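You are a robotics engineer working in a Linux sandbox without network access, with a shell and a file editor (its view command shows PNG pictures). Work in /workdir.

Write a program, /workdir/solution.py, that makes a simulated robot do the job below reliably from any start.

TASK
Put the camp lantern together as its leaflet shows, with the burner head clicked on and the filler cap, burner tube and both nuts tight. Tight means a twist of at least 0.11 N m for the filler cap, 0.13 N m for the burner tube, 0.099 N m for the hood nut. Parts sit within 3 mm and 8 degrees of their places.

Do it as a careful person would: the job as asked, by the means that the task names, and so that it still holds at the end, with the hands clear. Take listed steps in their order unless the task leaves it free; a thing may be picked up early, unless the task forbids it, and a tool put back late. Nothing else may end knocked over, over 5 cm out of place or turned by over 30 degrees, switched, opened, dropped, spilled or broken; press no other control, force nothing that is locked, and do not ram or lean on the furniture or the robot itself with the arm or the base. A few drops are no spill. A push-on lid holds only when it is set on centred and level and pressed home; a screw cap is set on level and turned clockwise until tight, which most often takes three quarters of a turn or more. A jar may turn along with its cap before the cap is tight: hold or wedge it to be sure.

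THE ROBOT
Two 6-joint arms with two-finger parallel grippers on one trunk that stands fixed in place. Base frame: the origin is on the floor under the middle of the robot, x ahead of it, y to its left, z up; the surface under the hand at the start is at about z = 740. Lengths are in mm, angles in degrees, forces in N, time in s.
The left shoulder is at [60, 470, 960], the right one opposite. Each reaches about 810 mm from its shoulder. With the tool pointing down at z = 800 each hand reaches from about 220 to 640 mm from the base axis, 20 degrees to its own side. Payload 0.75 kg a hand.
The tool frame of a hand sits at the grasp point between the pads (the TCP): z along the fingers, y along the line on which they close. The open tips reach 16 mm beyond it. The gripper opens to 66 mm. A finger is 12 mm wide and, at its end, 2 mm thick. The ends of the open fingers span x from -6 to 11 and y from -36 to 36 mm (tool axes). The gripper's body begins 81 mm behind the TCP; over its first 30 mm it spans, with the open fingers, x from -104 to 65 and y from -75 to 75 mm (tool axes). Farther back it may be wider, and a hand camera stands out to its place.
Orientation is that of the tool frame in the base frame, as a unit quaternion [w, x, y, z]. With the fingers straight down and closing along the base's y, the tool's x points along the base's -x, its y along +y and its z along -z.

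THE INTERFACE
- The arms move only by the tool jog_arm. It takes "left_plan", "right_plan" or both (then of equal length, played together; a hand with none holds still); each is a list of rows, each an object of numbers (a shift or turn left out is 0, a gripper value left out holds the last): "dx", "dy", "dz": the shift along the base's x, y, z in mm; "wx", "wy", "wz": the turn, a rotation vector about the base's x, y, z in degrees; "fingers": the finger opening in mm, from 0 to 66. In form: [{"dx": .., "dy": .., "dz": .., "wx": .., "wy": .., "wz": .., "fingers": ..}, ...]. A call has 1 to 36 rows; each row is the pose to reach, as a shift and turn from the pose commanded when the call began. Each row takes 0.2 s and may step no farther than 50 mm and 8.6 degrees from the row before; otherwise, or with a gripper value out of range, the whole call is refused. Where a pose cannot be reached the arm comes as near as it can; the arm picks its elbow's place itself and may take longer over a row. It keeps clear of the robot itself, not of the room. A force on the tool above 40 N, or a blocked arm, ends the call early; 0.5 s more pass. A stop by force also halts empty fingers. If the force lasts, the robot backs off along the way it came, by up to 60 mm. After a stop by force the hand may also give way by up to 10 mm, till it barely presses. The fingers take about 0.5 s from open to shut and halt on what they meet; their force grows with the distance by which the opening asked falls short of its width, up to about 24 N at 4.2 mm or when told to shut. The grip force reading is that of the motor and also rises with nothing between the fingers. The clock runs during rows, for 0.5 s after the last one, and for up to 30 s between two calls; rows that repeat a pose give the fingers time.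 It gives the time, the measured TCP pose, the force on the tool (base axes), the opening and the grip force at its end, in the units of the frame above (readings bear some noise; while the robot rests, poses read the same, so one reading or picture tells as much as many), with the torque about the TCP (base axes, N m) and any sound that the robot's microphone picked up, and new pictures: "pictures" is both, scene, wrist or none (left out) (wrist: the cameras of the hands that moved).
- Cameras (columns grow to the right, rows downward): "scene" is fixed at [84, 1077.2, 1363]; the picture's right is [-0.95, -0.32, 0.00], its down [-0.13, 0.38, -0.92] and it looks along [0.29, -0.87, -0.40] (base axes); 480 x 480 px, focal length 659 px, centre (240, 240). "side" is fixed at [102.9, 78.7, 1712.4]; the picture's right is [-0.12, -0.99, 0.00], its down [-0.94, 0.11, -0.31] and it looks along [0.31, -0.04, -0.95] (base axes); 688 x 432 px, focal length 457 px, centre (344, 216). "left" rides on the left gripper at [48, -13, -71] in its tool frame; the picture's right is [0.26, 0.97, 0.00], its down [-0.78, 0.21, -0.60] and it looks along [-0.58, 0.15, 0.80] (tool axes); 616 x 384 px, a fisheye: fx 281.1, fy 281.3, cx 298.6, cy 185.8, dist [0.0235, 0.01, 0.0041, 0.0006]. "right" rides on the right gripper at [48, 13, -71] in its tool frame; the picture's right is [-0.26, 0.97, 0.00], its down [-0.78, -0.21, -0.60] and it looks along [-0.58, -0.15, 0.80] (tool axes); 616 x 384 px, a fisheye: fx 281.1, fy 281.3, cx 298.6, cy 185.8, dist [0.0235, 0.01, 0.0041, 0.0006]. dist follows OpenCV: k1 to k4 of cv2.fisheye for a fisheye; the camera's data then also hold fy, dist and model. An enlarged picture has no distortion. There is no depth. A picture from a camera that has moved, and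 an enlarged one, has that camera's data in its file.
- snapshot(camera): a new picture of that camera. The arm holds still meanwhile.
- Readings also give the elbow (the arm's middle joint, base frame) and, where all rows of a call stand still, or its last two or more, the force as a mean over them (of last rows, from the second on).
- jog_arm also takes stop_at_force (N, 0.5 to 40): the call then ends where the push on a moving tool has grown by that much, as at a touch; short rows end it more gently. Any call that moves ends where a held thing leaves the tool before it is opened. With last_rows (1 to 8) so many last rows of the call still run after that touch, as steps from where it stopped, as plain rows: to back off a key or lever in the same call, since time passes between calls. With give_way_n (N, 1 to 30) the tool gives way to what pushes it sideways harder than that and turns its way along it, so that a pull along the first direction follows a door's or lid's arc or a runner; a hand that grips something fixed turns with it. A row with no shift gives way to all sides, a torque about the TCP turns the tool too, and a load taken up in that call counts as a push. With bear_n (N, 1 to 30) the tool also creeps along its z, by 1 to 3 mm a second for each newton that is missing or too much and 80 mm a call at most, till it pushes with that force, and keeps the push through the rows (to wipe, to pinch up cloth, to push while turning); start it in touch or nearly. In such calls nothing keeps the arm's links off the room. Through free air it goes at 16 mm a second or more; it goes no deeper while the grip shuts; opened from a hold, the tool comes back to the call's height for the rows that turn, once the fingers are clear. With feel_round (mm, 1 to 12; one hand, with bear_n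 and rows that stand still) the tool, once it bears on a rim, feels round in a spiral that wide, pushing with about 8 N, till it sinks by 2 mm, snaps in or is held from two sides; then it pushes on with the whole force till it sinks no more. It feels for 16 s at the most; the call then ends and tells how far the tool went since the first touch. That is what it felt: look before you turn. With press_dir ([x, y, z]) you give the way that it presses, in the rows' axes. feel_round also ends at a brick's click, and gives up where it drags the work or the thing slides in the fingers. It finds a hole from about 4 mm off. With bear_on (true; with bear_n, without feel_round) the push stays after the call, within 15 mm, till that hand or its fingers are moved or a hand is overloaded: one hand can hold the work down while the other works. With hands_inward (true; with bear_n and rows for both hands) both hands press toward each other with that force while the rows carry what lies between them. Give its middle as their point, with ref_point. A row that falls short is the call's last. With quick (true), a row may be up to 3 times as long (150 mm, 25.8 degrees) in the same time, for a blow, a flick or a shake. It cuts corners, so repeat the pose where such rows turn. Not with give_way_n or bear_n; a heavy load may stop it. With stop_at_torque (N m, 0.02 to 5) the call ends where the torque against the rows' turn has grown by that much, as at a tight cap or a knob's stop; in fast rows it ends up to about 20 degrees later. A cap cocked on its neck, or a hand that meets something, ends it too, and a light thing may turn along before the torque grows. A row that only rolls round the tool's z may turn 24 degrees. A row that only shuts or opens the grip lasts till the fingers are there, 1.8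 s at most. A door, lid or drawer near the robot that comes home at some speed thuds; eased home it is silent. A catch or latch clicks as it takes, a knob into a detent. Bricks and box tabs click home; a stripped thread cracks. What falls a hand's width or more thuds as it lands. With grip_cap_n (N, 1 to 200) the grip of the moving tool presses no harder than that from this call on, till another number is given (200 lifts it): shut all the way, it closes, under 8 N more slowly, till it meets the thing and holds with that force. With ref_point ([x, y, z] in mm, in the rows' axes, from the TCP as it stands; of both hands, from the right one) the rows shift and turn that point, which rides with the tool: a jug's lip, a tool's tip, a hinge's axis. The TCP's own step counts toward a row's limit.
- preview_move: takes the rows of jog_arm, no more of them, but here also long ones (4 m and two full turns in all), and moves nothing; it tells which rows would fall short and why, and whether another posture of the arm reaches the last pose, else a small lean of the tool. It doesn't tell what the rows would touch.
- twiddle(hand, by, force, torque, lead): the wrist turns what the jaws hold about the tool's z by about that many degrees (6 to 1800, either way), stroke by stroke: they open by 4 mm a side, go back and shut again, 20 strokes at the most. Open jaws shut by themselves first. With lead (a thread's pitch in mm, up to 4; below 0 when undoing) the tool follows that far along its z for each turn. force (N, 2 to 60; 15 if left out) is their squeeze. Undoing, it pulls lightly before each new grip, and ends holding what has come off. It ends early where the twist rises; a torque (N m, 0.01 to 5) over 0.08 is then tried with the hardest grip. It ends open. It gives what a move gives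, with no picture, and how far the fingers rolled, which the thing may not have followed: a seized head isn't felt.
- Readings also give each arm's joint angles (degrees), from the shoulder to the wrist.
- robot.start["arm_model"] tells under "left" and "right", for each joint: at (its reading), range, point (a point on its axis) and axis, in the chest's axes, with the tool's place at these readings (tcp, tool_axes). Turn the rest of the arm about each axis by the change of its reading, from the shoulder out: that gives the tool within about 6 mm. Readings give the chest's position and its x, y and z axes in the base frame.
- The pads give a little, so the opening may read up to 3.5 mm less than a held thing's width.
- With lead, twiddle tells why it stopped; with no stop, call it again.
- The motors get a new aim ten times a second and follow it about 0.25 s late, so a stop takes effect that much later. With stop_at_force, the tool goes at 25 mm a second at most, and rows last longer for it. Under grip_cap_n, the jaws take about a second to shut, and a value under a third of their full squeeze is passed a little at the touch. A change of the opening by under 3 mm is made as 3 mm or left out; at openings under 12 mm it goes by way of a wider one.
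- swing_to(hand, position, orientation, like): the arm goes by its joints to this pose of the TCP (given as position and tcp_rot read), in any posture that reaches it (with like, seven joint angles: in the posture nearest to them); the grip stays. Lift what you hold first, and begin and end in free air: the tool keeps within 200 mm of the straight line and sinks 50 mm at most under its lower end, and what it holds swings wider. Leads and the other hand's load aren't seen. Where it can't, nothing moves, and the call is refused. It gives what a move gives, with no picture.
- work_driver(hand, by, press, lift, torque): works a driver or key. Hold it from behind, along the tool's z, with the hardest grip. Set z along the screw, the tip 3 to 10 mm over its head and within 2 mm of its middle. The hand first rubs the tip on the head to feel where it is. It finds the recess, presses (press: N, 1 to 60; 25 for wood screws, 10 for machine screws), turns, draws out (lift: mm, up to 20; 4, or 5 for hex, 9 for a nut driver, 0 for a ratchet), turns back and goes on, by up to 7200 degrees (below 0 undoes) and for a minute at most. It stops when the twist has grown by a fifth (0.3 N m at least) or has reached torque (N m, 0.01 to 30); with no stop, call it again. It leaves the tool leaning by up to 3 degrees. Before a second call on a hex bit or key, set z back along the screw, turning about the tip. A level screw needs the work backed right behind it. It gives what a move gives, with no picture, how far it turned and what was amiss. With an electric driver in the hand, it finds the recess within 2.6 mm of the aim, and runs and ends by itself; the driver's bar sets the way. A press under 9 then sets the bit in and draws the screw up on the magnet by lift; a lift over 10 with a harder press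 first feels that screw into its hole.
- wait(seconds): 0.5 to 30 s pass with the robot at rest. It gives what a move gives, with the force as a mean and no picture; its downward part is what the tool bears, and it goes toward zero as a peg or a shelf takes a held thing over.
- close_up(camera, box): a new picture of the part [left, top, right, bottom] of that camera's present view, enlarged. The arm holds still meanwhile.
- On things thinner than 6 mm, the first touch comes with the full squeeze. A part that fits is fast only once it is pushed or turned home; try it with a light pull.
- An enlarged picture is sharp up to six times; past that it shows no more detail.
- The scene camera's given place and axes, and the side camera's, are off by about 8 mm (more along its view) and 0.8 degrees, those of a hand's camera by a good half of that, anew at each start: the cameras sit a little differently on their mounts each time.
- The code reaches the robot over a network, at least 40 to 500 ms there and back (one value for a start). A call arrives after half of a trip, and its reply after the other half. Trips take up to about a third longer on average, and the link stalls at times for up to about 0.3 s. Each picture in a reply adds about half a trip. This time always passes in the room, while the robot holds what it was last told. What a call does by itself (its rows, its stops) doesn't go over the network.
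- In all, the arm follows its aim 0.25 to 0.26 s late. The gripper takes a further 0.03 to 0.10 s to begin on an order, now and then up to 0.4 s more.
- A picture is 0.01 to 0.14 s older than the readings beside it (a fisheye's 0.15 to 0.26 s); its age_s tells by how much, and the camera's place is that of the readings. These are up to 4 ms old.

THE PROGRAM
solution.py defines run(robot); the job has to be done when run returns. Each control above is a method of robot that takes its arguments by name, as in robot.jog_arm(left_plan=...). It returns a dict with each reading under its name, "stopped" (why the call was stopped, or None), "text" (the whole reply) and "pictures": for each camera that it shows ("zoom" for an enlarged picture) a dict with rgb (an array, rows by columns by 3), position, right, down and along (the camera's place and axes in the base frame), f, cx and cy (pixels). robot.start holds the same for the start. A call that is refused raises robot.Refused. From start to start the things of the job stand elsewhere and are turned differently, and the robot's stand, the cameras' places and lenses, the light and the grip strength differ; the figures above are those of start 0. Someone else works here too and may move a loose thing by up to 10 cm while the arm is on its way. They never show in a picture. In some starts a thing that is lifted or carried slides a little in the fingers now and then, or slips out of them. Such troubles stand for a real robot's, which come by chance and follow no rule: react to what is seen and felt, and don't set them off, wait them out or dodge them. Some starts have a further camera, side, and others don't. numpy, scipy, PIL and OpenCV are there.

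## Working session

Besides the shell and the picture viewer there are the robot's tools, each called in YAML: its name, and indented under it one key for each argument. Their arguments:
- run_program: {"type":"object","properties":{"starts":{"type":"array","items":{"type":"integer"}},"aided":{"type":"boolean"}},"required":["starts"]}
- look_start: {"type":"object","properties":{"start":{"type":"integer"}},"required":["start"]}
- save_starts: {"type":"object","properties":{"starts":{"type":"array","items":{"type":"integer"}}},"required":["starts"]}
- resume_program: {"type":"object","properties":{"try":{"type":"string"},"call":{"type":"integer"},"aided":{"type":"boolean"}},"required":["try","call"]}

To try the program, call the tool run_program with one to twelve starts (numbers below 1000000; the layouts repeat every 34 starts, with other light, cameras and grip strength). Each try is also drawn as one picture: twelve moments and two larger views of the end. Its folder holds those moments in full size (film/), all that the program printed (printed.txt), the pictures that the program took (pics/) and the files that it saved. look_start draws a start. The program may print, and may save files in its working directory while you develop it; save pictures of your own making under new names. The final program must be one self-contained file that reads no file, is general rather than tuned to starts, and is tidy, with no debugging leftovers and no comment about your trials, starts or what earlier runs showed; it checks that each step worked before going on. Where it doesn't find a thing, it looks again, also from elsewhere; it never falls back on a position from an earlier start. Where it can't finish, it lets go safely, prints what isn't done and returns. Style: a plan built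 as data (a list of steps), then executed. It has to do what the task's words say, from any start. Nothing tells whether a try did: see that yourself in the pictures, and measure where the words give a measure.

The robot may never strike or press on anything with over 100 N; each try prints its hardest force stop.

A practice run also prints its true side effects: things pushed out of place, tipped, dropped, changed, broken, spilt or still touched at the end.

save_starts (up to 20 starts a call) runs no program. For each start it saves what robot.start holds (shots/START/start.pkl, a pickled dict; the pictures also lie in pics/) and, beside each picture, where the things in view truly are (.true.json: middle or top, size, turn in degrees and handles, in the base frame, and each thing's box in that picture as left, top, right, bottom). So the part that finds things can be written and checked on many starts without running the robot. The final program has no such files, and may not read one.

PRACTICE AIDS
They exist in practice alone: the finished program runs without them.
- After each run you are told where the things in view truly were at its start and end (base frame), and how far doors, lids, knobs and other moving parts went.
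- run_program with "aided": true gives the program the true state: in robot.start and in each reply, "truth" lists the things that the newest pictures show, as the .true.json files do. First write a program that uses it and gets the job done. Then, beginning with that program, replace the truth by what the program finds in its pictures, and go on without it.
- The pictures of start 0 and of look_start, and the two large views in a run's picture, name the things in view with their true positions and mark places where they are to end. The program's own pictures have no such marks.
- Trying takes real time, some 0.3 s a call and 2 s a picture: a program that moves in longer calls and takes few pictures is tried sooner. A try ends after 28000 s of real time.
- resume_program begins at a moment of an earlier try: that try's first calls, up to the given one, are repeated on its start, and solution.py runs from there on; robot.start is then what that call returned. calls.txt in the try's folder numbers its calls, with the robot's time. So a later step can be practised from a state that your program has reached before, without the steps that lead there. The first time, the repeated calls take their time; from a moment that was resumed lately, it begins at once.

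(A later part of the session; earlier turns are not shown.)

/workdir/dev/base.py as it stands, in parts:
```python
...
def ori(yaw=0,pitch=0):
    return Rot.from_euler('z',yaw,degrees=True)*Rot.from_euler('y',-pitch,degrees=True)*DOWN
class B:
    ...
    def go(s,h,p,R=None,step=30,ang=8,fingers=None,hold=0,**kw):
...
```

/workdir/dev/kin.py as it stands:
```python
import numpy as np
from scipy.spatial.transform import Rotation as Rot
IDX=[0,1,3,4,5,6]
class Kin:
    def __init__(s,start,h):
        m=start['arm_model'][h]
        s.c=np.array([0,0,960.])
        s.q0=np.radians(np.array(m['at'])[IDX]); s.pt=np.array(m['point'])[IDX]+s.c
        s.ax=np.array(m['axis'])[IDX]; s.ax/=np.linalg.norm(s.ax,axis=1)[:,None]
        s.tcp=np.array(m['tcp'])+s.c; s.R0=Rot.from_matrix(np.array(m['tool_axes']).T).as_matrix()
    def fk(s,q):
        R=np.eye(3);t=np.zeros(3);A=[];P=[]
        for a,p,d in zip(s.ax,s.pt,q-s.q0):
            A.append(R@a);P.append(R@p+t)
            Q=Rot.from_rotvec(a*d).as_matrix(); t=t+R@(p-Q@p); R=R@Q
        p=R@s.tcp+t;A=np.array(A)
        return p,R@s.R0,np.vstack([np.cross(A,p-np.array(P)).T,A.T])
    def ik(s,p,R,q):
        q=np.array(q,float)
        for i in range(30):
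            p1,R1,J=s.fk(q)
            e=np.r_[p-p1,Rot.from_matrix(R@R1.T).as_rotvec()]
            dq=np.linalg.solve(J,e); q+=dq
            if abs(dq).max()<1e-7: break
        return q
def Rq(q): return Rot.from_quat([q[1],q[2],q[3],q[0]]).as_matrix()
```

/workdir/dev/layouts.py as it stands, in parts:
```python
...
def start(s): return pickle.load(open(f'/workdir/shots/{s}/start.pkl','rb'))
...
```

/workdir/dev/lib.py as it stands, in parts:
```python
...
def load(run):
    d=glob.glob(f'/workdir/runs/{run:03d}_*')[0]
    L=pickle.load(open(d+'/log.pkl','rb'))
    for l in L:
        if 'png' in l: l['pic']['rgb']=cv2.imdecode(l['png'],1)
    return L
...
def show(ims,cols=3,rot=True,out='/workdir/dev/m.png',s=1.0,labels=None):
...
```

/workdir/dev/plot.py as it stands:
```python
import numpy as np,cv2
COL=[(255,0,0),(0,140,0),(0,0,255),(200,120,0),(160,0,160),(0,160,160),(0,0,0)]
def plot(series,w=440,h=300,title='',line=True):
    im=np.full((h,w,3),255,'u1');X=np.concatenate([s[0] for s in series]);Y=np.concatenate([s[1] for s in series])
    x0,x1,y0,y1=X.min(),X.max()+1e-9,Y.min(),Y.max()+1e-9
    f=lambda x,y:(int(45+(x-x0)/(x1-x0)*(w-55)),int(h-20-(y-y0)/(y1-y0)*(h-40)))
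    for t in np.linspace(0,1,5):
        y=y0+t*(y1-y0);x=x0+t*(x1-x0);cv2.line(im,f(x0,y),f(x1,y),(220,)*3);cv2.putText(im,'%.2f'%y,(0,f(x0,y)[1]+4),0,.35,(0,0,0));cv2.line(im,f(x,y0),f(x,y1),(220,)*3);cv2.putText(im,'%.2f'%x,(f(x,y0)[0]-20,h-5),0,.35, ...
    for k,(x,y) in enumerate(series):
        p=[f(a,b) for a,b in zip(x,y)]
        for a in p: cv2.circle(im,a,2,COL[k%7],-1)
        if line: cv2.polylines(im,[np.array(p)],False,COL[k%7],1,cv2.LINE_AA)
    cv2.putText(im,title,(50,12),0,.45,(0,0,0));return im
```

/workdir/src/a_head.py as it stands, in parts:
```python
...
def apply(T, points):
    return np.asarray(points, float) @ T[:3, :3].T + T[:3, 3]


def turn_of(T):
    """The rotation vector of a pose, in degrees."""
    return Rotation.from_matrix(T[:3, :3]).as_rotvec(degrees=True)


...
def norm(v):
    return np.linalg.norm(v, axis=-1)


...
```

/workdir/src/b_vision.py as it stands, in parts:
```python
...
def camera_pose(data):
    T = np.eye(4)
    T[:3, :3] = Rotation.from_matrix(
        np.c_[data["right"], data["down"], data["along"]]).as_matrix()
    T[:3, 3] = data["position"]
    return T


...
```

```bash
cd /workdir; cat runs/011_start5/out.txt
```

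```text
go 5.0 [298.6, 6.1, 899.6] [62.4, 37.8, 0.0, 64.0, 0.9, 79.1, -2.5] [-2.4, 8.1, 0.5]
wait 6.2 [298.5, 5.4, 899.3] [62.5, 37.8, 0.0, 64.0, 0.9, 78.9, -2.5] [-2.8, 5.3, 0.6]
wait 7.5 [298.5, 5.2, 899.3] [62.5, 37.9, 0.0, 63.9, 0.9, 78.9, -2.5] [-2.2, 4.3, -0.4]
wait 8.7 [298.6, 5.1, 899.2] [62.5, 37.9, 0.0, 63.9, 0.9, 78.9, -2.5] [-1.8, 4.3, 1.1]
wait 9.9 [298.6, 5.0, 899.2] [62.5, 37.9, 0.0, 63.9, 0.9, 78.9, -2.5] [-1.4, 5.1, 1.5]
wait 11.2 [298.5, 4.9, 899.1] [62.5, 37.9, 0.0, 63.9, 0.9, 78.9, -2.5] [-2.1, 3.5, 1.1]
wait 12.4 [298.6, 4.5, 898.8] [62.5, 37.9, 0.0, 63.9, 0.9, 78.8, -2.5] [-1.8, 3.8, 0.1]
wait 13.7 [298.6, 4.4, 898.7] [62.5, 37.9, 0.0, 63.8, 0.9, 78.8, -2.5] [-0.8, 3.3, 0.8]
wait 15.0 [298.6, 4.3, 898.6] [62.5, 38.0, 0.0, 63.8, 0.9, 78.8, -2.5] [-1.1, 2.1, 0.0]
small 15.9 [299.6, 2.3, 900.0] [62.5, 38.3, 0.0, 63.0, 0.9, 79.1, -2.5] [-4.3, 9.7, -1.3]
zero 16.9 [299.8, 2.0, 900.0] [62.5, 38.4, 0.0, 62.8, 0.9, 79.2, -2.6] [-5.0, 9.5, -0.4]
zero 17.9 [299.8, 1.7, 900.3] [62.5, 38.4, 0.0, 62.8, 0.9, 79.2, -2.6] [-4.5, 9.4, -0.9]
zero 18.9 [299.8, 1.6, 900.4] [62.5, 38.4, 0.0, 62.8, 0.9, 79.2, -2.6] [-4.0, 8.5, -0.6]
zero 19.9 [299.9, 1.5, 900.4] [62.5, 38.4, 0.0, 62.7, 0.9, 79.2, -2.6] [-4.7, 9.3, 0.0]
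zero 20.8 [299.9, 1.4, 900.4] [62.5, 38.4, 0.0, 62.7, 0.9, 79.2, -2.6] [-4.8, 6.9, -0.5]
['stopped', 'text', '5.75 times; it has an f, cx and cy of its own', 'pictures'] 5.75 times; it has an f, cx and cy of its own
small 23.6 [301.0, -0.3, 900.2] [62.5, 38.9, 0.0, 61.8, 0.9, 79.6, -2.6] [-5.5, 10.0, -1.9]
wait 24.8 [301.1, -0.5, 900.3] [62.5, 39.0, 0.0, 61.7, 0.9, 79.7, -2.6] [-5.1, 8.9, -0.2]
wait 26.1 [301.1, -0.6, 900.3] [62.5, 39.0, 0.0, 61.7, 0.9, 79.7, -2.6] [-4.0, 7.6, -1.3]
wait 27.4 [301.2, -0.7, 900.3] [62.5, 39.0, 0.0, 61.6, 0.9, 79.7, -2.6] [-4.4, 7.4, -1.5]
go 30.6 [300.0, 1.8, 854.9] [63.1, 40.4, 0.0, 68.2, -0.6, 70.9, 88.0] [1.2, -2.3, 3.3]
wait 31.8 [299.6, 2.4, 853.6] [63.1, 40.4, 0.0, 68.4, -0.6, 70.8, 88.2] [1.3, -0.7, 3.4]
wait 33.0 [299.4, 2.5, 853.1] [63.1, 40.4, 0.0, 68.4, -0.6, 70.8, 88.2] [0.5, -1.1, 2.6]
wait 34.3 [299.3, 2.7, 852.9] [63.1, 40.5, 0.0, 68.4, -0.6, 70.8, 88.2] [0.3, -0.5, 2.5]
wait 35.5 [299.2, 2.8, 852.6] [63.1, 40.5, 0.0, 68.5, -0.6, 70.7, 88.2] [0.8, -0.1, 2.4]
wait 36.8 [299.2, 2.8, 851.8] [63.1, 40.5, 0.0, 68.5, -0.6, 70.7, 88.2] [0.1, 0.4, 1.7]
wait 38.1 [299.1, 2.9, 851.6] [63.1, 40.5, 0.0, 68.5, -0.6, 70.7, 88.2] [-0.2, 1.0, 1.2]
wait 39.3 [299.0, 3.0, 851.3] [63.1, 40.5, 0.0, 68.5, -0.6, 70.7, 88.2] [-0.5, 0.6, 1.5]
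wait 40.6 [298.7, 3.3, 851.2] [63.1, 40.6, 0.0, 68.6, -0.6, 70.7, 88.2] [0.6, 0.7, 2.8]
small 41.5 [299.5, 2.5, 850.1] [63.1, 40.9, 0.0, 68.2, -0.6, 70.8, 88.2] [-5.2, 10.1, 0.4]
zero 42.5 [299.6, 2.3, 850.2] [63.1, 40.9, 0.0, 68.1, -0.6, 70.9, 88.2] [-5.6, 9.5, 0.1]
zero 43.4 [299.6, 2.2, 850.2] [63.1, 40.9, 0.0, 68.1, -0.6, 70.9, 88.2] [-3.9, 8.4, -0.1]
zero 44.4 [299.7, 2.0, 850.3] [63.1, 40.9, 0.0, 68.0, -0.6, 70.9, 88.2] [-3.3, 7.9, -0.5]
zero 45.4 [299.5, 1.8, 850.4] [63.1, 41.0, 0.0, 68.0, -0.6, 70.9, 88.2] [-2.9, 7.7, 0.2]
zero 46.3 [299.5, 1.7, 850.4] [63.1, 41.0, 0.0, 68.0, -0.6, 70.9, 88.2] [-2.2, 7.3, 1.3]
['stopped', 'text', '5.75 times; it has an f, cx and cy of its own', 'pictures'] 5.75 times; it has an f, cx and cy of its own
small 49.1 [300.3, -0.0, 850.9] [63.1, 41.3, 0.0, 67.1, -0.6, 71.4, 88.2] [-4.9, 8.9, -0.4]
wait 50.3 [300.4, -0.4, 851.0] [63.1, 41.4, 0.0, 67.0, -0.6, 71.5, 88.2] [-3.6, 9.1, 0.1]
wait 51.6 [300.5, -0.5, 851.1] [63.1, 41.5, 0.0, 66.9, -0.6, 71.5, 88.2] [-4.3, 8.1, 0.8]
wait 52.9 [300.7, -0.6, 851.3] [63.1, 41.5, 0.0, 66.9, -0.6, 71.5, 88.2] [-3.9, 7.1, 0.2]
go 55.4 [329.0, 201.6, 893.7] [44.5, 12.5, 0.0, 106.7, 0.9, 62.3, -0.7] [5.3, -7.2, -1.0]
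wait 56.7 [328.5, 203.0, 893.2] [44.4, 12.4, 0.0, 107.0, 0.9, 62.1, -0.9] [5.8, -5.7, -1.0]
wait 57.9 [328.4, 203.2, 893.3] [44.4, 12.3, 0.0, 107.1, 0.9, 62.1, -0.9] [5.1, -4.7, -0.2]
wait 59.1 [328.4, 203.3, 893.3] [44.4, 12.3, 0.0, 107.1, 0.9, 62.1, -0.9] [4.5, -4.5, -1.0]
wait 60.4 [328.3, 203.4, 893.4] [44.4, 12.3, 0.0, 107.2, 0.9, 62.1, -0.9] [4.5, -3.7, -0.6]
wait 61.6 [328.3, 203.5, 893.5] [44.3, 12.2, 0.0, 107.2, 0.9, 62.1, -0.9] [4.2, -3.5, -1.0]
wait 62.9 [328.4, 203.8, 893.5] [44.3, 12.2, 0.0, 107.2, 1.0, 62.1, -0.9] [4.2, -3.7, -0.9]
wait 64.1 [328.3, 203.8, 893.6] [44.3, 12.2, 0.0, 107.2, 1.0, 62.0, -0.9] [3.7, -3.5, -1.3]
wait 65.4 [328.3, 203.9, 893.7] [44.3, 12.2, 0.0, 107.2, 1.0, 62.0, -0.9] [4.1, -3.6, -1.6]
small 66.3 [328.4, 203.9, 893.8] [44.3, 12.1, 0.0, 107.2, 1.0, 62.0, -0.9] [-0.2, 1.1, -2.5]
zero 67.3 [328.4, 203.8, 894.1] [44.3, 12.1, 0.0, 107.2, 1.0, 62.0, -0.9] [-0.2, 0.4, -2.5]
zero 68.3 [328.5, 203.6, 894.3] [44.3, 12.1, 0.0, 107.2, 1.0, 62.0, -0.9] [0.1, 0.4, -1.6]
zero 69.2 [328.6, 203.4, 894.6] [44.3, 12.1, 0.0, 107.1, 1.0, 62.0, -0.9] [0.8, 0.2, -2.7]
zero 70.2 [328.7, 203.1, 895.0] [44.3, 12.1, 0.0, 107.1, 1.0, 62.0, -0.9] [0.4, -0.7, -1.8]
zero 71.2 [328.7, 203.0, 895.2] [44.4, 12.1, 0.0, 107.1, 1.0, 62.0, -0.9] [0.9, 0.6, -2.0]
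['stopped', 'text', '5.75 times; it has an f, cx and cy of its own', 'pictures'] 5.75 times; it has an f, cx and cy of its own
small 74.0 [329.4, 200.9, 896.9] [44.5, 12.0, 0.0, 106.7, 1.0, 62.1, -0.8] [-3.0, 3.1, -1.6]
wait 75.3 [329.6, 200.6, 897.2] [44.5, 12.0, 0.0, 106.7, 1.0, 62.1, -0.8] [-2.2, 3.2, -1.3]
wait 76.5 [329.6, 200.3, 897.4] [44.5, 12.0, 0.0, 106.6, 1.0, 62.1, -0.8] [-1.7, 2.5, -1.2]
wait 77.8 [329.8, 200.1, 897.6] [44.5, 12.0, 0.0, 106.6, 1.0, 62.1, -0.8] [-1.3, 1.3, -1.2]
time: 79.1
left_position: [329.9, 199.9, 897.8]
left_tcp_rot: [-0.009, 0.382, 0.924, -0.005]
left_contact_force: [-0.9, 2.4, -1.4]
left_mean force: [-1.54, 1.79, -1.48]
left_torque: [-0.03, -0.06, -0.04]
left_finger_gap: 65.9
left_grip_force: 0.0
left_joint angles: [44.6, 12.0, 0.0, 106.5, 1.0, 62.2, -0.8]
left_elbow: [146.0, 385.0, 1241.1]
right_position: [297.4, -301.6, 1004.1]
right_tcp_rot: [-0.006, -0.258, 0.966, 0.006]
right_contact_force: [0.6, 0.9, 0.2]
right_mean force: [0.65, 0.5, -0.28]
right_torque: [0.01, -0.04, 0.01]
right_finger_gap: 65.9
right_grip_force: 0.0
right_joint angles: [34.7, -11.4, 0.0, 113.3, 1.0, 78.6, 4.5]
right_elbow: [59.2, -471.0, 1265.9]
chest position: [-0.0, 0.1, 959.9]
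chest axes: [[1.0, 0.0, 0.0], [0.0, 1.0, 0.0], [0.0, 0.0, 1.0]] {'at': [59.64, 8.26, 0.0, 77.11, 0.07, 95.23, 59.53], 'range': [[-175.0, 175.0], [-104.0, 70.0], [0.0, 0.0], [2.0, 178.0], [-175.0, 175.0], [-105.0, 126.0], [-175.0, 175.0]], 'point': [[60.0, 470.0, -48.0], [60.0, 470.0, 0.0], [60.0, 470.0, 0.0], [111.6, 382.0, 288.3], [212.3, 209.9, 304.5], [262.7, 123.9, 312.6], [262.0, 124.8, 207.8]], 'axis': [[0.0, 0.0, -1.0], [0.8629, 0.5054, 0.0], [0.0, 0.0, 0.0], [0.8629, 0.5054, 0.0], [-0.5038, 0.8601, -0.0807], [0.8629, 0.5053, -0.0012], [0.0063, -0.0084, 0.9999]], 'slides': [False, False, False, False, False, False, False], 'tcp': [261.5, 125.6, 112.8], 'tool_axes': [[-1.0, 0.0013, 0.0055], [0.0013, 1.0, 0.0084], [-0.0055, 0.0084, -1.0]]}
```

```bash
cd /workdir; cat dev/base.py | sed "s/^        print(h,'cmd'.*//" > solution.py; cat dev/kin.py >> solution.py; cat >> solution.py <<'E'
def run(robot):
    np.set_printoptions(suppress=True,linewidth=200,precision=2)
    b=B(robot); h='left'; k=Kin(robot.start,h); f=open('out.txt','w')
    b.go('right',[300,-300,1000],ori(30,0))
    b.go(h,[300,0,900],ori(-65,0),hold=2)
    q0=k.ik(b.cmd[h][0],b.cmd[h][1].as_matrix(),np.radians(np.array(b.last[h+'_joint angles'])[IDX]))
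    S={'q':np.zeros(6),'p':np.zeros(3)}
    def to(dq,tag,**kw):
        q=q0+np.radians(dq); p,R,J=k.fk(q)
        r=b.go(h,p,Rot.from_matrix(R),**kw)
        qr=np.degrees(k.ik(np.array(r[h+'_position']),Rq(r[h+'_tcp_rot']),q))
        P=Rot.from_euler('z',63,degrees=True).apply(r[h+'_position'])
        tau=J.T@np.r_[np.array(r[h+'_contact_force'])/1000,r[h+'_torque']]
        print(tag,'%.1f'%r['time'],'cmd',dq,'dq',qr-S['q'],'dp',P-S['p'],'tau',tau,file=f,flush=True); S['q']=qr;S['p']=P
    dq=np.zeros(6); to(dq,'0')
    for j,st in ((0,.15),(4,.2),(1,-.4),(2,.3)):
        for s in (1,1,1,1,-1,-1,-1,-1):
            dq[j]+=s*st; to(dq,f'j{j}')
    for j,st in ((4,.2),(1,-.4)):
        for s in (1,1,1,1,-1,-1,-1,-1):
            dq[j]+=s*st; to(dq,f'slow{j}',ang=abs(st)/4.01*1.01)
    f.close()
E
```

```text
(no output)
```

run_program:
  starts: [5]

```text
start 5: the program ran to its end; ended at 62 s after 51 calls; force stops 0; side effects: none; picture: runs/012_start5/film.png
truly, at the start (base frame, mm): pump plunger middle [300.0, 172.0, 770.0], turned -75.0 degrees; slotted collar middle [536.0, 215.0, 754.0], turned -100.0 degrees; lantern frame middle [354.0, -78.0, 782.0], turned -65.0 degrees; hard mantle middle [527.0, 123.0, 754.0], turned -97.0 degrees; glass globe middle [487.0, -188.0, 774.0], turned -115.0 degrees; lantern hood middle [612.0, -207.0, 748.0], turned -109.0 degrees; filler cap middle [315.0, 116.0, 774.0], turned -75.0 degrees; burner tube middle [330.0, 60.0, 781.0], turned -75.0 degrees; burner head middle [403.0, 80.0, 774.0], turned -75.0 degrees; hood nut middle [373.0, 192.0, 777.0], turned -75.0 degrees; hood nut middle [388.0, 136.0, 777.0], turned -75.0 degrees; drilled parts block middle [351.0, 126.0,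 757.0], turned -75.0 degrees; lantern tank middle [523.0, 0.0, 789.0], turned -90.0 degrees
truly, at the end (base frame, mm): pump plunger middle [300.0, 172.0, 770.0], turned -75.0 degrees; slotted collar middle [536.0, 215.0, 754.0], turned -100.0 degrees; lantern frame middle [354.0, -78.0, 782.0], turned -65.0 degrees; hard mantle middle [527.0, 123.0, 754.0], turned -97.0 degrees; glass globe middle [487.0, -188.0, 774.0], turned -115.0 degrees; lantern hood middle [612.0, -207.0, 748.0], turned -109.0 degrees; filler cap middle [315.0, 116.0, 774.0], turned -75.0 degrees; burner tube middle [330.0, 60.0, 781.0], turned -75.0 degrees; burner head middle [403.0, 80.0, 774.0], turned -75.0 degrees; hood nut middle [373.0, 192.0, 777.0], turned -75.0 degrees; hood nut middle [388.0, 136.0, 777.0], turned -75.0 degrees; drilled parts block middle [351.0, 126.0, 757.0], turned -75.0 degrees; lantern tank middle [523.0, 0.0, 789.0], turned -90.0 degrees; friction plate middle [460.0, -438.0, 754.0], turned -76.0 degrees; long plate rest middle [460.0, -510.0, 746.0], turned -90.0 degrees; friction plate middle [460.0, -582.0, 754.0], turned -90.0 degrees
```

```bash
cd /workdir; cut -d' ' -f1,2 runs/012_start5/out.txt > /tmp/a; sed 's/.*dq/dq/' runs/012_start5/out.txt | paste /tmp/a -
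```

```text
0 6.2	dq [62.47 37.8  64.    1.03 78.86 -2.62] dp [130.88 268.1  899.5 ] tau [0.03 0.19 1.51 0.03 1.34 0.01]
j0 7.2	dq [ 0.06  0.07 -0.07  0.   -0.    0.06] dp [ 0.26 -0.58 -0.3 ] tau [-0.31  0.31  1.54 -0.11  1.29 -0.01]
j0 8.1	dq [ 0.18  0.03 -0.09  0.    0.06  0.02] dp [ 0.17 -1.66  0.2 ] tau [-0.29  0.1   1.6  -0.11  1.45  0.  ]
j0 9.1	dq [ 0.12  0.02 -0.17 -0.06  0.05 -0.13] dp [ 0.57 -0.85  0.7 ] tau [-0.26  1.67  3.27 -0.08  1.97  0.  ]
j0 10.0	dq [ 0.13  0.14 -0.26  0.    0.11 -0.02] dp [ 0.62 -1.21  0.  ] tau [-0.43  0.84  3.09 -0.16  2.22  0.02]
j0 11.0	dq [ 0.01  0.04 -0.09 -0.    0.05  0.01] dp [ 0.18 -0.09  0.1 ] tau [0.02 0.5  2.48 0.02 1.86 0.02]
j0 11.9	dq [-0.    0.03 -0.06 -0.    0.02 -0.  ] dp [0.13 0.04 0.  ] tau [0.28 0.5  1.68 0.09 1.26 0.02]
j0 12.9	dq [-0.09 -0.04  0.02 -0.    0.03 -0.09] dp [-0.13  0.85  0.3 ] tau [-0.25  0.29  1.8  -0.12  1.43 -0.01]
j0 13.9	dq [-0.2   0.05 -0.03 -0.   -0.02  0.02] dp [ 0.15  1.83 -0.3 ] tau [ 0.3   0.11  1.77  0.11  1.5  -0.  ]
j4 14.9	dq [-0.01  0.02 -0.01 -0.   -0.01 -0.01] dp [ 0.05  0.09 -0.1 ] tau [ 0.44 -0.68 -0.64  0.14 -0.14 -0.06]
j4 15.9	dq [-0.03 -0.01 -0.02  0.01  0.29 -0.09] dp [-0.89  0.23  0.2 ] tau [ 0.43  1.32  3.31  0.12  2.18 -0.01]
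j4 16.8	dq [-0.02  0.08 -0.14  0.06  0.16 -0.03] dp [0. 0. 0.] tau [-0.11  0.21  1.03 -0.01  0.79 -0.  ]
j4 17.9	dq [ 0.03 -0.05  0.05 -0.09  0.31  0.05] dp [-1.25 -0.04  0.2 ] tau [-0.03  0.96  3.01 -0.    2.08 -0.02]
j4 18.9	dq [-0.    0.03 -0.07 -0.    0.04 -0.  ] dp [0.13 0.04 0.1 ] tau [0.04 0.97 2.63 0.02 1.74 0.01]
j4 19.9	dq [ 0.01 -0.06  0.12  0.01 -0.73  0.16] dp [ 2.06 -0.15 -0.1 ] tau [ 0.15 -1.31 -1.16  0.02 -0.26  0.  ]
j4 20.8	dq [-0.01 -0.01  0.07  0.   -0.06 -0.01] dp [-0.09  0.05 -0.3 ] tau [-0.1  -1.01 -0.88 -0.09 -0.16 -0.01]
j4 21.8	dq [ 0.01  0.14 -0.24 -0.04  0.25  0.02] dp [ 0.05  0.09 -0.1 ] tau [0.09 0.28 2.04 0.02 1.64 0.04]
j1 22.8	dq [-0.03  0.02 -0.02  0.04 -0.16 -0.04] dp [ 0.63  0.13 -0.1 ] tau [ 0.03 -0.85 -0.98 -0.   -0.33  0.03]
j1 23.7	dq [ 0.01 -0.02  0.1  -0.06 -0.18  0.02] dp [ 0.18  0.13 -0.3 ] tau [ 0.27 -0.85 -2.23  0.03 -1.43 -0.  ]
j1 24.7	dq [-0.01 -0.03  0.07  0.06  0.06 -0.02] dp [-0.49 -0.09 -0.1 ] tau [-0.44  0.55  0.15 -0.18 -0.25  0.02]
j1 25.6	dq [ 0.01 -0.02 -0.01 -0.    0.04  0.01] dp [-0.05 -0.09  0.3 ] tau [ 0.24  1.54  1.63  0.03  0.59 -0.  ]
j1 26.6	dq [-0.01 -0.01  0.   -0.02 -0.25 -0.01] dp [0.85 0.13 0.1 ] tau [-0.2  -0.84 -2.5  -0.11 -1.69  0.03]
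j1 27.6	dq [-0.02  0.03 -0.05  0.06  0.12 -0.03] dp [-0.22  0.    0.  ] tau [-0.2  -0.28 -0.78 -0.1  -0.64 -0.03]
j1 28.6	dq [-0.01 -0.01  0.35  0.   -0.34 -0.02] dp [-0.4   0.09 -1.7 ] tau [-0.23 -0.84 -1.93 -0.11 -1.19 -0.  ]
j1 29.5	dq [ 0.01 -0.12  0.14 -0.04  0.14  0.02] dp [-0.98  0.05  0.4 ] tau [ 0.02 -0.06  0.04  0.    0.16  0.03]
j2 30.5	dq [-0.    0.    0.01  0.   -0.02 -0.  ] dp [ 0.   0.  -0.1] tau [ 0.09 -0.28 -0.02 -0.02  0.19 -0.02]
j2 31.4	dq [-0.03  0.02  0.01  0.06  0.07 -0.04] dp [-0.31  0.05 -0.2 ] tau [-0.08  0.12  0.97  0.02  0.67  0.01]
j2 32.4	dq [ 0.01  0.    0.35 -0.09 -0.04  0.02] dp [-1.47  0.19 -1.8 ] tau [ 0.68 -0.82 -0.49  0.3  -0.01  0.02]
j2 33.4	dq [-0.04  0.1   0.16  0.13  0.19 -0.06] dp [-1.52 -0.12 -1.7 ] tau [-0.12 -1.8  -1.67 -0.04 -0.54  0.02]
j2 34.4	dq [ 0.05 -0.01  0.04 -0.1   0.03  0.07] dp [-0.27 -0.09 -0.1 ] tau [-0.09  0.02  0.71 -0.01  0.64  0.05]
j2 35.3	dq [-0.08  0.06 -0.46  0.1   0.34 -0.09] dp [0.85 0.35 1.8 ] tau [0.55 1.51 3.17 0.18 1.93 0.04]
j2 36.3	dq [ 0.04 -0.05 -0.1  -0.12 -0.04  0.07] dp [ 0.67 -0.01  1.  ] tau [ 0.31  0.55  2.07  0.08  1.69 -0.01]
j2 37.3	dq [-0.   -0.   -0.26 -0.02  0.    0.  ] dp [1.16 0.08 1.3 ] tau [0.31 0.95 2.54 0.08 1.85 0.05]
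slow4 38.8	dq [-0.04  0.   -0.02  0.1  -0.04 -0.06] dp [ 0.22 -0.    0.1 ] tau [ 0.46 -0.43  0.27  0.17  0.54 -0.  ]
slow4 40.4	dq [ 0.03  0.04 -0.02 -0.1   0.05  0.05] dp [-0.09  0.05 -0.2 ] tau [ 0.05 -0.85 -0.66  0.02 -0.1  -0.  ]
slow4 41.9	dq [-0.01 -0.01  0.06  0.   -0.05 -0.01] dp [-0.09  0.05 -0.2 ] tau [-0.17 -0.43 -0.21 -0.06  0.09  0.01]
slow4 43.5	dq [-0.04  0.17 -0.5   0.09  0.95 -0.05] dp [-1.21  0.05  1.1 ] tau [0.02 1.35 3.24 0.06 2.11 0.02]
slow4 45.1	dq [ 0.02 -0.08  0.13  0.03 -0.47  0.01] dp [ 1.12 -0.23  0.  ] tau [ 0.3  -0.93 -0.25  0.1   0.35  0.  ]
slow4 46.6	dq [ 0.01  0.03 -0.02  0.   -0.02  0.  ] dp [ 0.09 -0.05 -0.2 ] tau [-0.05 -0.56 -0.05 -0.03  0.35  0.  ]
slow4 48.2	dq [-0.    0.04 -0.05 -0.    0.01 -0.  ] dp [ 0.13  0.04 -0.1 ] tau [-0.13  0.83  2.6  -0.07  1.94  0.02]
slow4 49.8	dq [-0.03  0.02 -0.   -0.01 -0.27 -0.03] dp [ 0.94  0.31 -0.2 ] tau [ 0.35 -0.76 -0.12  0.1   0.38 -0.02]
slow1 51.3	dq [-0.   -0.08  0.19 -0.01 -0.36  0.09] dp [ 0.49  0.09 -0.2 ] tau [ 0.04  1.05  1.93 -0.03  1.07 -0.  ]
slow1 52.9	dq [ 0.05  0.06  0.17 -0.06 -0.33  0.06] dp [ 0.31 -0.27 -1.4 ] tau [ 0.21  0.52 -0.22  0.05 -0.49  0.04]
slow1 54.5	dq [-0.04 -0.02 -0.14 -0.15  0.37 -0.11] dp [-0.66  0.9   0.9 ] tau [-0.46  0.44 -0.47 -0.08 -0.52  0.  ]
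slow1 56.0	dq [-0.02 -0.05  0.02  0.25 -0.24  0.02] dp [ 0.8  -0.63  0.4 ] tau [-0.01 -0.68 -2.51 -0.04 -1.79  0.01]
slow1 57.6	dq [ 0.05 -0.06  0.05 -0.1   0.07  0.07] dp [-0.4  -0.13  0.3 ] tau [-0.06  1.19  1.58 -0.07  0.7  -0.01]
slow1 59.2	dq [-0.02  0.03 -0.09  0.04 -0.09 -0.03] dp [0.72 0.08 0.2 ] tau [-0.27 -0.43 -1.52 -0.16 -1.01 -0.03]
slow1 60.7	dq [ 0.01 -0.05  0.15  0.   -0.1   0.01] dp [-0.27 -0.09 -0.3 ] tau [-0.18 -0.71 -1.16 -0.13 -0.57  0.01]
slow1 62.3	dq [ 0.01 -0.   -0.15 -0.04  0.31  0.02] dp [-0.4   0.09  0.8 ] tau [ 0.07 -0.68 -0.41 -0.02  0.09 -0.04]
```

```bash
cd /workdir; cat dev/base.py | sed "s/^        print(h,'cmd'.*//" > solution.py; cat dev/kin.py >> solution.py; cat >> solution.py <<'E'
def run(robot):
    b=B(robot); h='left'; k=Kin(robot.start,h); log=[]
    b.go('right',[300,-300,1000],ori(30,0))
    b.go(h,[300,0,900],ori(-65,0),hold=2)
    q=np.radians(np.array(b.last[h+'_joint angles'])[IDX])
    rad=np.array([.454,-.891,0]);tan=np.array([.891,.454,0]);z=np.array([0,0,1.]);o=0*z
    for tag,d,w,n in (('yaw',o,z*.1,24),('side',o,rad*.1,24),('pitch',o,tan*.1,24),('down',-z*.7,o,20),('in',-rad*.3,o,20),('tan',tan*.3,o,20)):
        for i in range(n):
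            r=robot.jog_arm(left_plan=[dict(zip(('dx','dy','dz','wx','wy','wz'),map(float,[*d,*w])))])
            q=k.ik(np.array(r[h+'_position']),Rq(r[h+'_tcp_rot']),q)
            P=np.array(r[h+'_position'])
            log.append((tag,np.degrees(q),[P@rad,P@tan,P[2]],np.array(r[h+'_contact_force'])@rad,np.array(r[h+'_joint angles'])[IDX]))
    pickle.dump(log,open('log.pkl','wb'))
E
cat > dev/an4.py <<'E'
from lib import *
from plot import plot
L=pickle.load(open(glob.glob('/workdir/runs/013_*/log.pkl')[0],'rb'));ims=[]
for t in('yaw','side','pitch','down','in','tan'):
    q=np.array([l[1] for l in L if l[0]==t]);p=np.array([l[2] for l in L if l[0]==t]);x=np.arange(len(q))
    ims+=[plot([(x,c-c[0]) for c in q.T],title=t+' q (r g b o p c)'),plot([(x,c-c[0]) for c in p.T],title=t+' rad tan z')]
show(ims,4,rot=False)
E
```

```text
(no output)
```

run_program:
  starts: [5]

```text
start 5: the program ran to its end; ended at 134 s after 134 calls; force stops 0; side effects: none; picture: runs/013_start5/film.png
truly, at the start (base frame, mm): pump plunger middle [300.0, 172.0, 770.0], turned -75.0 degrees; slotted collar middle [536.0, 215.0, 754.0], turned -100.0 degrees; lantern frame middle [354.0, -78.0, 782.0], turned -65.0 degrees; hard mantle middle [527.0, 123.0, 754.0], turned -97.0 degrees; glass globe middle [487.0, -188.0, 774.0], turned -115.0 degrees; lantern hood middle [612.0, -207.0, 748.0], turned -109.0 degrees; filler cap middle [315.0, 116.0, 774.0], turned -75.0 degrees; burner tube middle [330.0, 60.0, 781.0], turned -75.0 degrees; burner head middle [403.0, 80.0, 774.0], turned -75.0 degrees; hood nut middle [373.0, 192.0, 777.0], turned -75.0 degrees; hood nut middle [388.0, 136.0, 777.0], turned -75.0 degrees; drilled parts block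 middle [351.0, 126.0, 757.0], turned -75.0 degrees; lantern tank middle [523.0, 0.0, 789.0], turned -90.0 degrees
truly, at the end (base frame, mm): pump plunger middle [300.0, 172.0, 770.0], turned -75.0 degrees; slotted collar middle [536.0, 215.0, 754.0], turned -100.0 degrees; lantern frame middle [354.0, -78.0, 782.0], turned -65.0 degrees; hard mantle middle [527.0, 123.0, 754.0], turned -97.0 degrees; glass globe middle [487.0, -188.0, 774.0], turned -115.0 degrees; lantern hood middle [612.0, -207.0, 748.0], turned -109.0 degrees; filler cap middle [315.0, 116.0, 774.0], turned -75.0 degrees; burner tube middle [330.0, 60.0, 781.0], turned -75.0 degrees; burner head middle [403.0, 80.0, 774.0], turned -75.0 degrees; hood nut middle [373.0, 192.0, 777.0], turned -75.0 degrees; hood nut middle [388.0, 136.0, 777.0], turned -75.0 degrees; drilled parts block middle [351.0, 126.0, 757.0], turned -75.0 degrees; lantern tank middle [523.0, 0.0, 789.0], turned -90.0 degrees; friction plate middle [460.0, -438.0, 754.0], turned -76.0 degrees; long plate rest middle [460.0, -510.0, 746.0], turned -90.0 degrees; friction plate middle [460.0, -582.0, 754.0], turned -90.0 degrees
```

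```bash
cd /workdir/dev; python3 an4.py
```

```text
(no output)
```

View /workdir/dev/m.png

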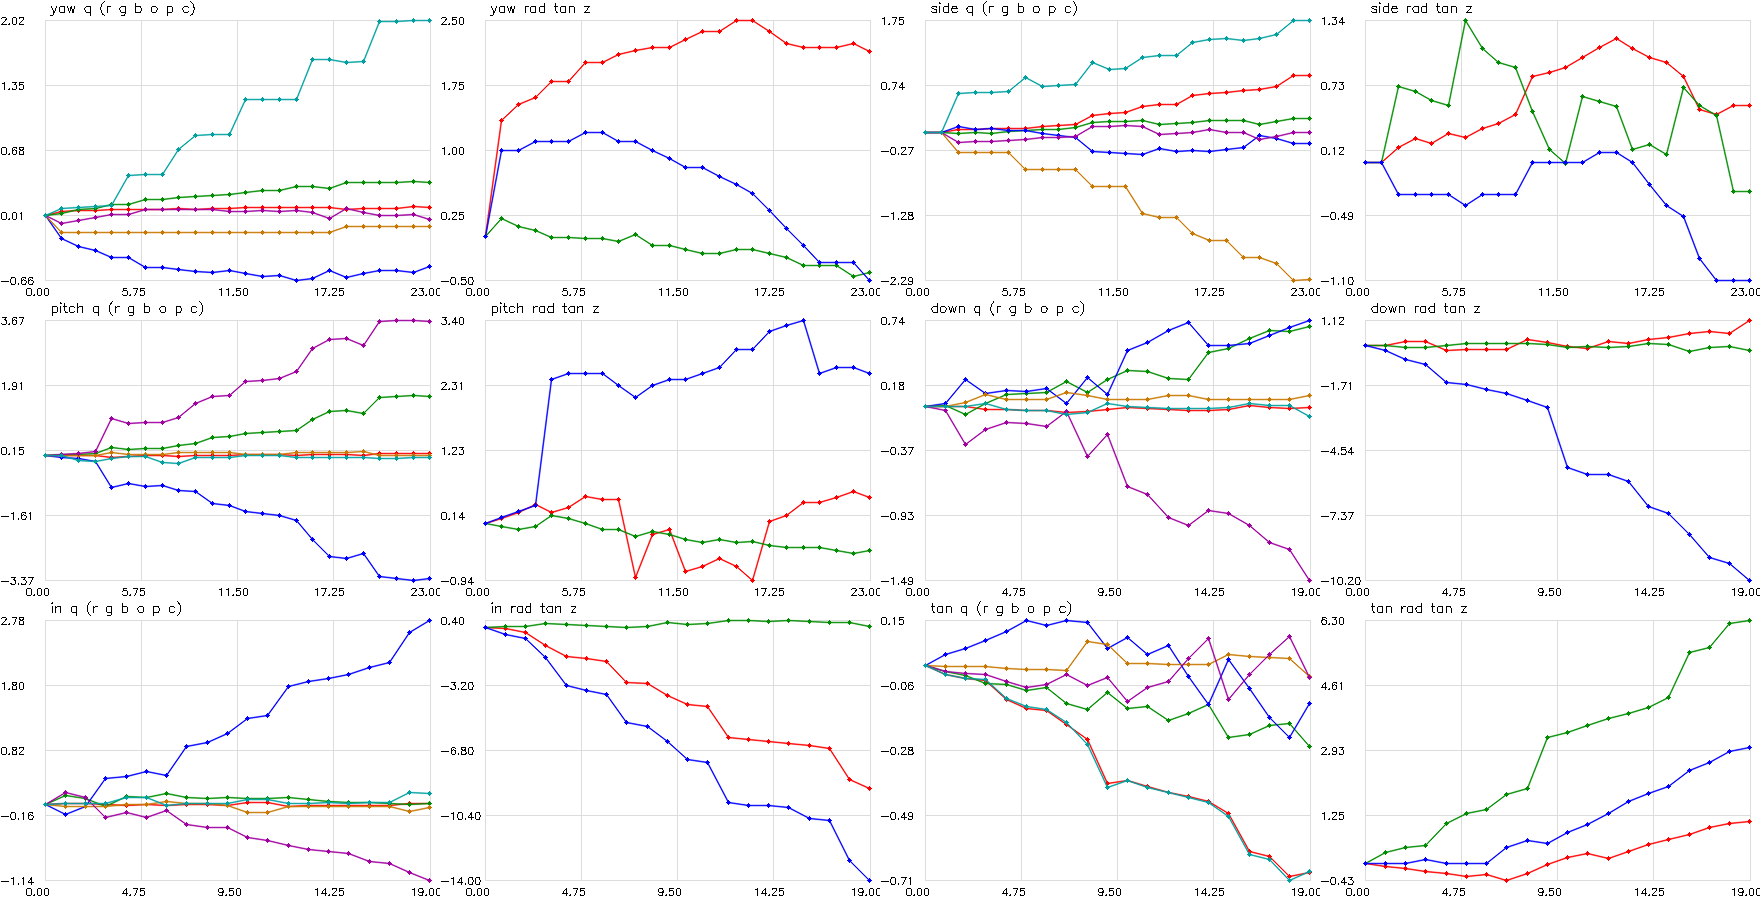

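```bash
cd /workdir
cd dev; python3 - <<'E'
from lib import *
from layouts import start
for s in (0,1,2,7,20):
    S=start(s);print(S['chest position'],S['chest axes'])
    for h in('left','right'):
        m=S['arm_model'][h];p=np.array(m['point']);print(' ',p[1],norm(p[3]-p[1]),norm(p[5]-p[3]),norm(m['tcp']-p[5]),m['range'],m['at'])
print(list(S))
E
cat > /workdir/src/d_arm.py <<'E'


# ---------------------------------------------------------------- the arms

class Trouble(Exception):
    """A step that did not work."""


def spin(axis, degrees):
    """Rotation matrices about y or z, for any number of angles."""
    c, s = np.cos(np.radians(degrees)), np.sin(np.radians(degrees))
    o, i = 0 * c, 0 * c + 1
    rows = [c, o, s, o, i, o, -s, o, c] if axis == "y" else [c, -s, o, s, c, o, o, o, i]
    return np.stack(rows, -1).reshape(*np.shape(c), 3, 3)


def pointing(tcp, heading, lean=0.0, roll=0.0):
    """A tool pose: the fingers lean from straight down toward the heading; without
    roll they close across the heading and the camera is on the near side."""
    T = np.eye(4)
    T[:3, :3] = spin("z", heading) @ spin("y", 180.0 - lean) @ spin("z", roll)
    T[:3, 3] = tcp
    return T


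class Links:
    """The kinematics of an arm.  Its angles are the waist's, the upper arm's from
    upright, the elbow's bend, the forearm's roll, the wrist's bend and the hand's roll."""

    def __init__(self, start, side):
        model = start["arm_model"][side]
        shoulder, elbow, wrist = np.array(model["point"])[[1, 3, 5]]
        self.shoulder = start["chest position"] + shoulder @ np.array(start["chest axes"])
        self.upper, self.fore = norm(elbow - shoulder), norm(wrist - elbow)
        self.hand = norm(model["tcp"] - wrist)

    def chain(self, q):
        """The tool's pose, and each joint's axis and a point on it."""
        waist = spin("z", q[0])
        upper = waist @ spin("y", q[1])
        fore = upper @ spin("y", q[2]) @ spin("z", q[3])
        elbow = self.shoulder + self.upper * upper[:, 2]
        wrist = elbow + self.fore * fore[:, 2]
        T = np.eye(4)
        T[:3, :3] = fore @ spin("y", q[4]) @ spin("z", q[5])
        T[:3, 3] = wrist + self.hand * T[:3, 2]
        axes = np.array([waist[:, 2], waist[:, 1], waist[:, 1], fore[:, 2], fore[:, 1], T[:3, 2]])
        return T, axes, np.array([self.shoulder, self.shoulder, elbow, wrist, wrist, wrist])

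    def pose(self, q):
        return self.chain(q)[0]

    def rates(self, q, point):
        """How a point that rides with the tool shifts and turns for a degree of each joint."""
        _, axes, points = self.chain(q)
        return np.c_[np.radians(np.cross(axes, point - points)), axes].T

    def angles(self, T):
        """The angles for a pose; the elbow is straight where it is out of reach."""
        w = T[:3, 3] - self.hand * T[:3, 2] - self.shoulder
        cos = (w @ w - self.upper ** 2 - self.fore ** 2) / (2 * self.upper * self.fore)
        bend = np.arccos(np.clip(cos, -1, 1))
        lift = (np.arctan2(norm(w[:2]), w[2])
                - np.arctan2(self.fore * np.sin(bend), self.upper + self.fore * np.cos(bend)))
        q = np.degrees([np.arctan2(w[1], w[0]), lift, bend])
        R = (spin("z", q[0]) @ spin("y", q[1] + q[2])).T @ T[:3, :3]
        return np.r_[q, np.degrees([np.arctan2(R[1, 2], R[0, 2]), np.arccos(R[2, 2].clip(-1, 1)),
                                    np.arctan2(R[2, 1], -R[2, 0])])]

    @staticmethod
    def room(q):
        """By how many degrees the angles keep clear of the limits and of straight joints."""
        return min(78 - q[1], q[2] - 16, 160 - q[2], 100 - abs(q[3]), q[4] - 15, 122 - q[4],
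                   170 - abs(q[5]))


class Arm:
    """An arm with soft joints.  Each joint trails its aim by up to its PLAY, so a move
    aims past its goal by that much, and the readings are used to correct what is left."""

    PLAY = np.array([0.10, 1.22, 0.28, 0.14, 0.14, 0.08])

    def __init__(self, robot, side):
        self.robot, self.side = robot, side
        self.links = Links(robot.start, side)
        self.offsets = np.zeros(6)
        self.read(robot.start)
        self.aim = self.q.copy()
        self.camera = inv(self.links.pose(self.q)) @ camera_pose(robot.start["pictures"][side])

    def read(self, reply):
        w, *xyz = reply[self.side + "_tcp_rot"]
        turn = Rotation.from_quat([*xyz, w]).as_rotvec(degrees=True)
        self.q = self.links.angles(pose(reply[self.side + "_position"], turn))
        self.gap = reply[self.side + "_finger_gap"]
        self.force = np.array(reply[self.side + "_contact_force"])
        self.torque = np.array(reply[self.side + "_torque"])
        self.reply = reply

    @property
    def tool(self):
        """Where the tool is thought to be."""
        return self.links.pose(self.q + self.offsets)

    def angles(self, T):
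        """The readings at which the tool has this pose."""
        return self.links.angles(T) - self.offsets

    def send(self, aims, fingers=None, **options):
        """Takes the motors' aims through these angles; tells whether they got there."""
        steps = [self.aim]
        for aim in aims:
            step = inv(self.links.pose(steps[-1])) @ self.links.pose(aim)
            count = int(max(norm(step[:3, 3]) / 42, norm(turn_of(step)) / 7.8)) + 1
            steps += list(np.linspace(steps[-1], aim, count + 1)[1:])
        for first in range(1, len(steps), 36):
            base, rows = self.links.pose(self.aim), []
            for aim in steps[first:first + 36]:
                T = self.links.pose(aim)
                change = np.r_[T[:3, 3] - base[:3, 3], turn_of(T @ inv(base))]
                rows.append(dict(zip(("dx", "dy", "dz", "wx", "wy", "wz"), change.tolist())))
                if fingers is not None:
                    rows[-1]["fingers"] = float(fingers)
            self.read(self.robot.jog_arm(**{self.side + "_plan": rows}, **options))
            self.aim = aim
            if self.reply["stopped"]:
                self.aim = self.q.copy()
                return False
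        return True

    def follow(self, path, free=True, **options):
        """Leads the joints along a path of readings, with their play taken up."""
        before, lag, aims = self.q, self.aim - self.q, []
        for last, q in zip([self.q, *path], path):
            lag = np.where(abs(q - last) > 0.01, np.sign(q - last) * self.PLAY, lag)
            aims += [q + lag] if aims else [last + lag, q + lag]
        nudge = np.array([0, 0, 0, 0, 0, 1.2])
        done = self.send(aims[:-1] + [aims[-1] + nudge, aims[-1]], **options)
        if free and done:
            moved = (self.q - before) * np.sign(lag) > 0.15
            moved |= abs(self.q - before) > 2
            self.aim = self.q + np.where(moved, lag, (self.aim - self.q).clip(-self.PLAY, self.PLAY))
        return done

    def line(self, target, pace=25.0, **options):
        """Moves the tool straight to a pose, by pace mm a row at the most."""
        here = self.tool
        shift, turn = target[:3, 3] - here[:3, 3], turn_of(inv(here) @ target)
        count = int(max(norm(shift) / pace, norm(turn) / 7)) + 1
        path = [self.angles(pose(t * shift) @ here @ pose(turn=t * turn))
                for t in np.arange(1, count + 1) / count]
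        if min(self.links.room(q) for q in path) < -4:
            raise Trouble("out of reach")
        return self.follow(path, **options)

    def error(self, target, point=(0, 0, 0)):
        """The shift of a point of the tool, and the turn, that are missing to a pose."""
        return apply(target, point) - apply(self.tool, point), turn_of(target @ inv(self.tool))

    def settle(self, target, across=0.5, height=1.5, tilt=0.8, point=(0, 0, 0), tries=8):
        """Corrects the pose till a point of the tool is that near its place."""
        for _ in range(tries):
            shift, turn = self.error(target, point)
            if abs(shift[2]) > height or norm(turn[:2]) > tilt:
                self.follow([self.angles(target)])
            elif norm(shift[:2]) > across or abs(turn[2]) > tilt:
                J = self.links.rates(self.q + self.offsets, apply(self.tool, point))
                step = np.zeros(6)
                step[[0, 4, 5]] = np.linalg.solve(J[[0, 1, 5]][:, [0, 4, 5]], [*shift[:2], turn[2]])
                self.follow([self.q + np.where(abs(step) > (0.02, 0, 0, 0, 0.06, 0.3), step, 0)])
            else:
                return True
        return False
E
cat > /workdir/dev/build.sh <<'E'
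#!/bin/bash
# build.sh [extra files]: src/*.py (+ extras) -> solution.py
cd /workdir; cat src/*.py "$@" > solution.py; python3 -m py_compile solution.py && wc -l solution.py
E
chmod +x /workdir/dev/build.sh; cat > /workdir/dev/x1.py <<'E'
def run(robot):
    np.set_printoptions(suppress=True,linewidth=200,precision=2)
    f=open('out.txt','w'); a=Arm(robot,'left'); r=Arm(robot,'right')
    r.line(pointing((300,-300,1000),30))
    rng=np.random.default_rng(int(abs(a.q[0])*100))
    old=a.follow; S={}
    def fol(path,**k):
        q0=a.q.copy(); l0=a.aim-a.q; d=old(path,**k); e=a.error(S['t']); c=spin('z',-a.q[0])
        print('  want',path[-1]-q0,'got',a.q-q0,'err',c@e[0],c@e[1],file=f,flush=True); return d
    a.follow=fol
    for i in range(10):
        P=np.array([300,10,880])+rng.uniform(-1,1,3)*(40,30,15); yaw=rng.uniform(-90,20)
        print('up',file=f); S['t']=pointing(P+(5,5,40),yaw); a.line(S['t'])
        print('hover',file=f); S['t']=pointing(P,yaw); a.line(S['t'],12)
        ok=a.settle(S['t'])
        print('down',ok,file=f); S['t']=pose((0,0,-6))@S['t']; a.line(S['t'],3)
E
/workdir/dev/build.sh dev/x1.py
```

```text
[-0.1, 0.1, 960.0] [[1.0, 0.0004, 0.0], [-0.0004, 1.0, 0.0], [0.0, 0.0, 1.0]]
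  [ 60. 470.   0.] 305.83055766224544 300.0832717763521 199.71725013127934 [[-175.0, 175.0], [-104.0, 70.0], [0.0, 0.0], [2.0, 178.0], [-175.0, 175.0], [-105.0, 126.0], [-175.0, 175.0]] [50.81, 11.26, 0.0, 76.57, 0.02, 92.94, 50.75]
  [  60. -470.    0.] 305.83822521064957 300.00448329983334 199.81594030507173 [[-175.0, 175.0], [-104.0, 70.0], [0.0, 0.0], [2.0, 178.0], [-175.0, 175.0], [-105.0, 126.0], [-175.0, 175.0]] [60.41, 16.82, 0.0, 62.47, 0.07, 101.43, 60.32]
[-0.1, -0.0, 959.9] [[1.0, 0.0, 0.0], [0.0, 1.0, 0.0], [0.0, 0.0, 1.0]]
  [ 60. 470.   0.] 305.8314078050193 300.0554782036149 199.71514714713055 [[-175.0, 175.0], [-104.0, 70.0], [0.0, 0.0], [2.0, 178.0], [-175.0, 175.0], [-105.0, 126.0], [-175.0, 175.0]] [40.65, 7.88, 0.0, 82.54, 0.17, 90.28, 40.54]
  [  60. -470.    0.] 305.83735873826794 300.00821655414705 199.71594828656023 [[-175.0, 175.0], [-104.0, 70.0], [0.0, 0.0], [2.0, 178.0], [-175.0, 175.0], [-105.0, 126.0], [-175.0, 175.0]] [53.0, 22.73, 0.0, 60.84, -0.03, 97.17, 52.92]
[0.1, 0.1, 960.1] [[1.0, 0.0, 0.0], [0.0, 1.0, 0.0], [0.0, 0.0, 1.0]]
  [ 60. 470.   0.] 305.8954723430865 300.02764872591325 199.8106103288812 [[-175.0, 175.0], [-104.0, 70.0], [0.0, 0.0], [2.0, 178.0], [-175.0, 175.0], [-105.0, 126.0], [-175.0, 175.0]] [18.59, 10.18, 0.0, 87.96, -0.09, 82.44, 18.49]
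  [  60. -470.    0.] 305.85823513516846 299.9844829320343 199.81774195501256 [[-175.0, 175.0], [-104.0, 70.0], [0.0, 0.0], [2.0, 178.0], [-175.0, 175.0], [-105.0, 126.0], [-175.0, 175.0]] [53.28, 23.61, 0.0, 62.83, -0.02, 94.33, 53.18]
[0.1, -0.1, 960.1] [[1.0, 0.0, 0.0], [0.0, 1.0, 0.0], [0.0, 0.0, 1.0]]
  [ 60. 470.   0.] 305.84291719770135 299.9392605178589 199.7202293209178 [[-175.0, 175.0], [-104.0, 70.0], [0.0, 0.0], [2.0, 178.0], [-175.0, 175.0], [-105.0, 126.0], [-175.0, 175.0]] [41.35, 10.65, 0.0, 81.56, 0.05, 88.62, 41.26]
  [  60. -470.    0.] 305.8125896689016 299.9953999647328 199.71301910491462 [[-175.0, 175.0], [-104.0, 70.0], [0.0, 0.0], [2.0, 178.0], [-175.0, 175.0], [-105.0, 126.0], [-175.0, 175.0]] [52.11, 17.99, 0.0, 68.08, 0.02, 94.59, 51.97]
[0.1, 0.1, 960.1] [[1.0, 0.0004, 0.0], [-0.0004, 1.0, 0.0], [0.0, 0.0, 1.0]]
  [ 60. 470.   0.] 305.88680913043635 300.0326982180443 199.71394543196027 [[-175.0, 175.0], [-104.0, 70.0], [0.0, 0.0], [2.0, 178.0], [-175.0, 175.0], [-105.0, 126.0], [-175.0, 175.0]] [49.62, 3.16, 0.01, 82.62, -0.03, 94.91, 49.54]
  [  60. -470.    0.] 305.8506988711976 300.0082832189805 199.71965351462035 [[-175.0, 175.0], [-104.0, 70.0], [0.0, 0.0], [2.0, 178.0], [-175.0, 175.0], [-105.0, 126.0], [-175.0, 175.0]] [54.11, 27.63, 0.0, 56.74, 0.01, 96.46, 53.93]
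['stopped', 'text', 'time', 'left_position', 'left_tcp_rot', 'left_contact_force', 'left_torque', 'left_finger_gap', 'left_grip_force', 'left_joint angles', 'left_elbow', 'right_position', 'right_tcp_rot', 'right_contact_force', 'right_torque', 'right_finger_gap', 'right_grip_force', 'right_joint angles', 'right_elbow', 'chest position', 'chest axes', 'pictures', 'arm_model']
597 solution.py
```

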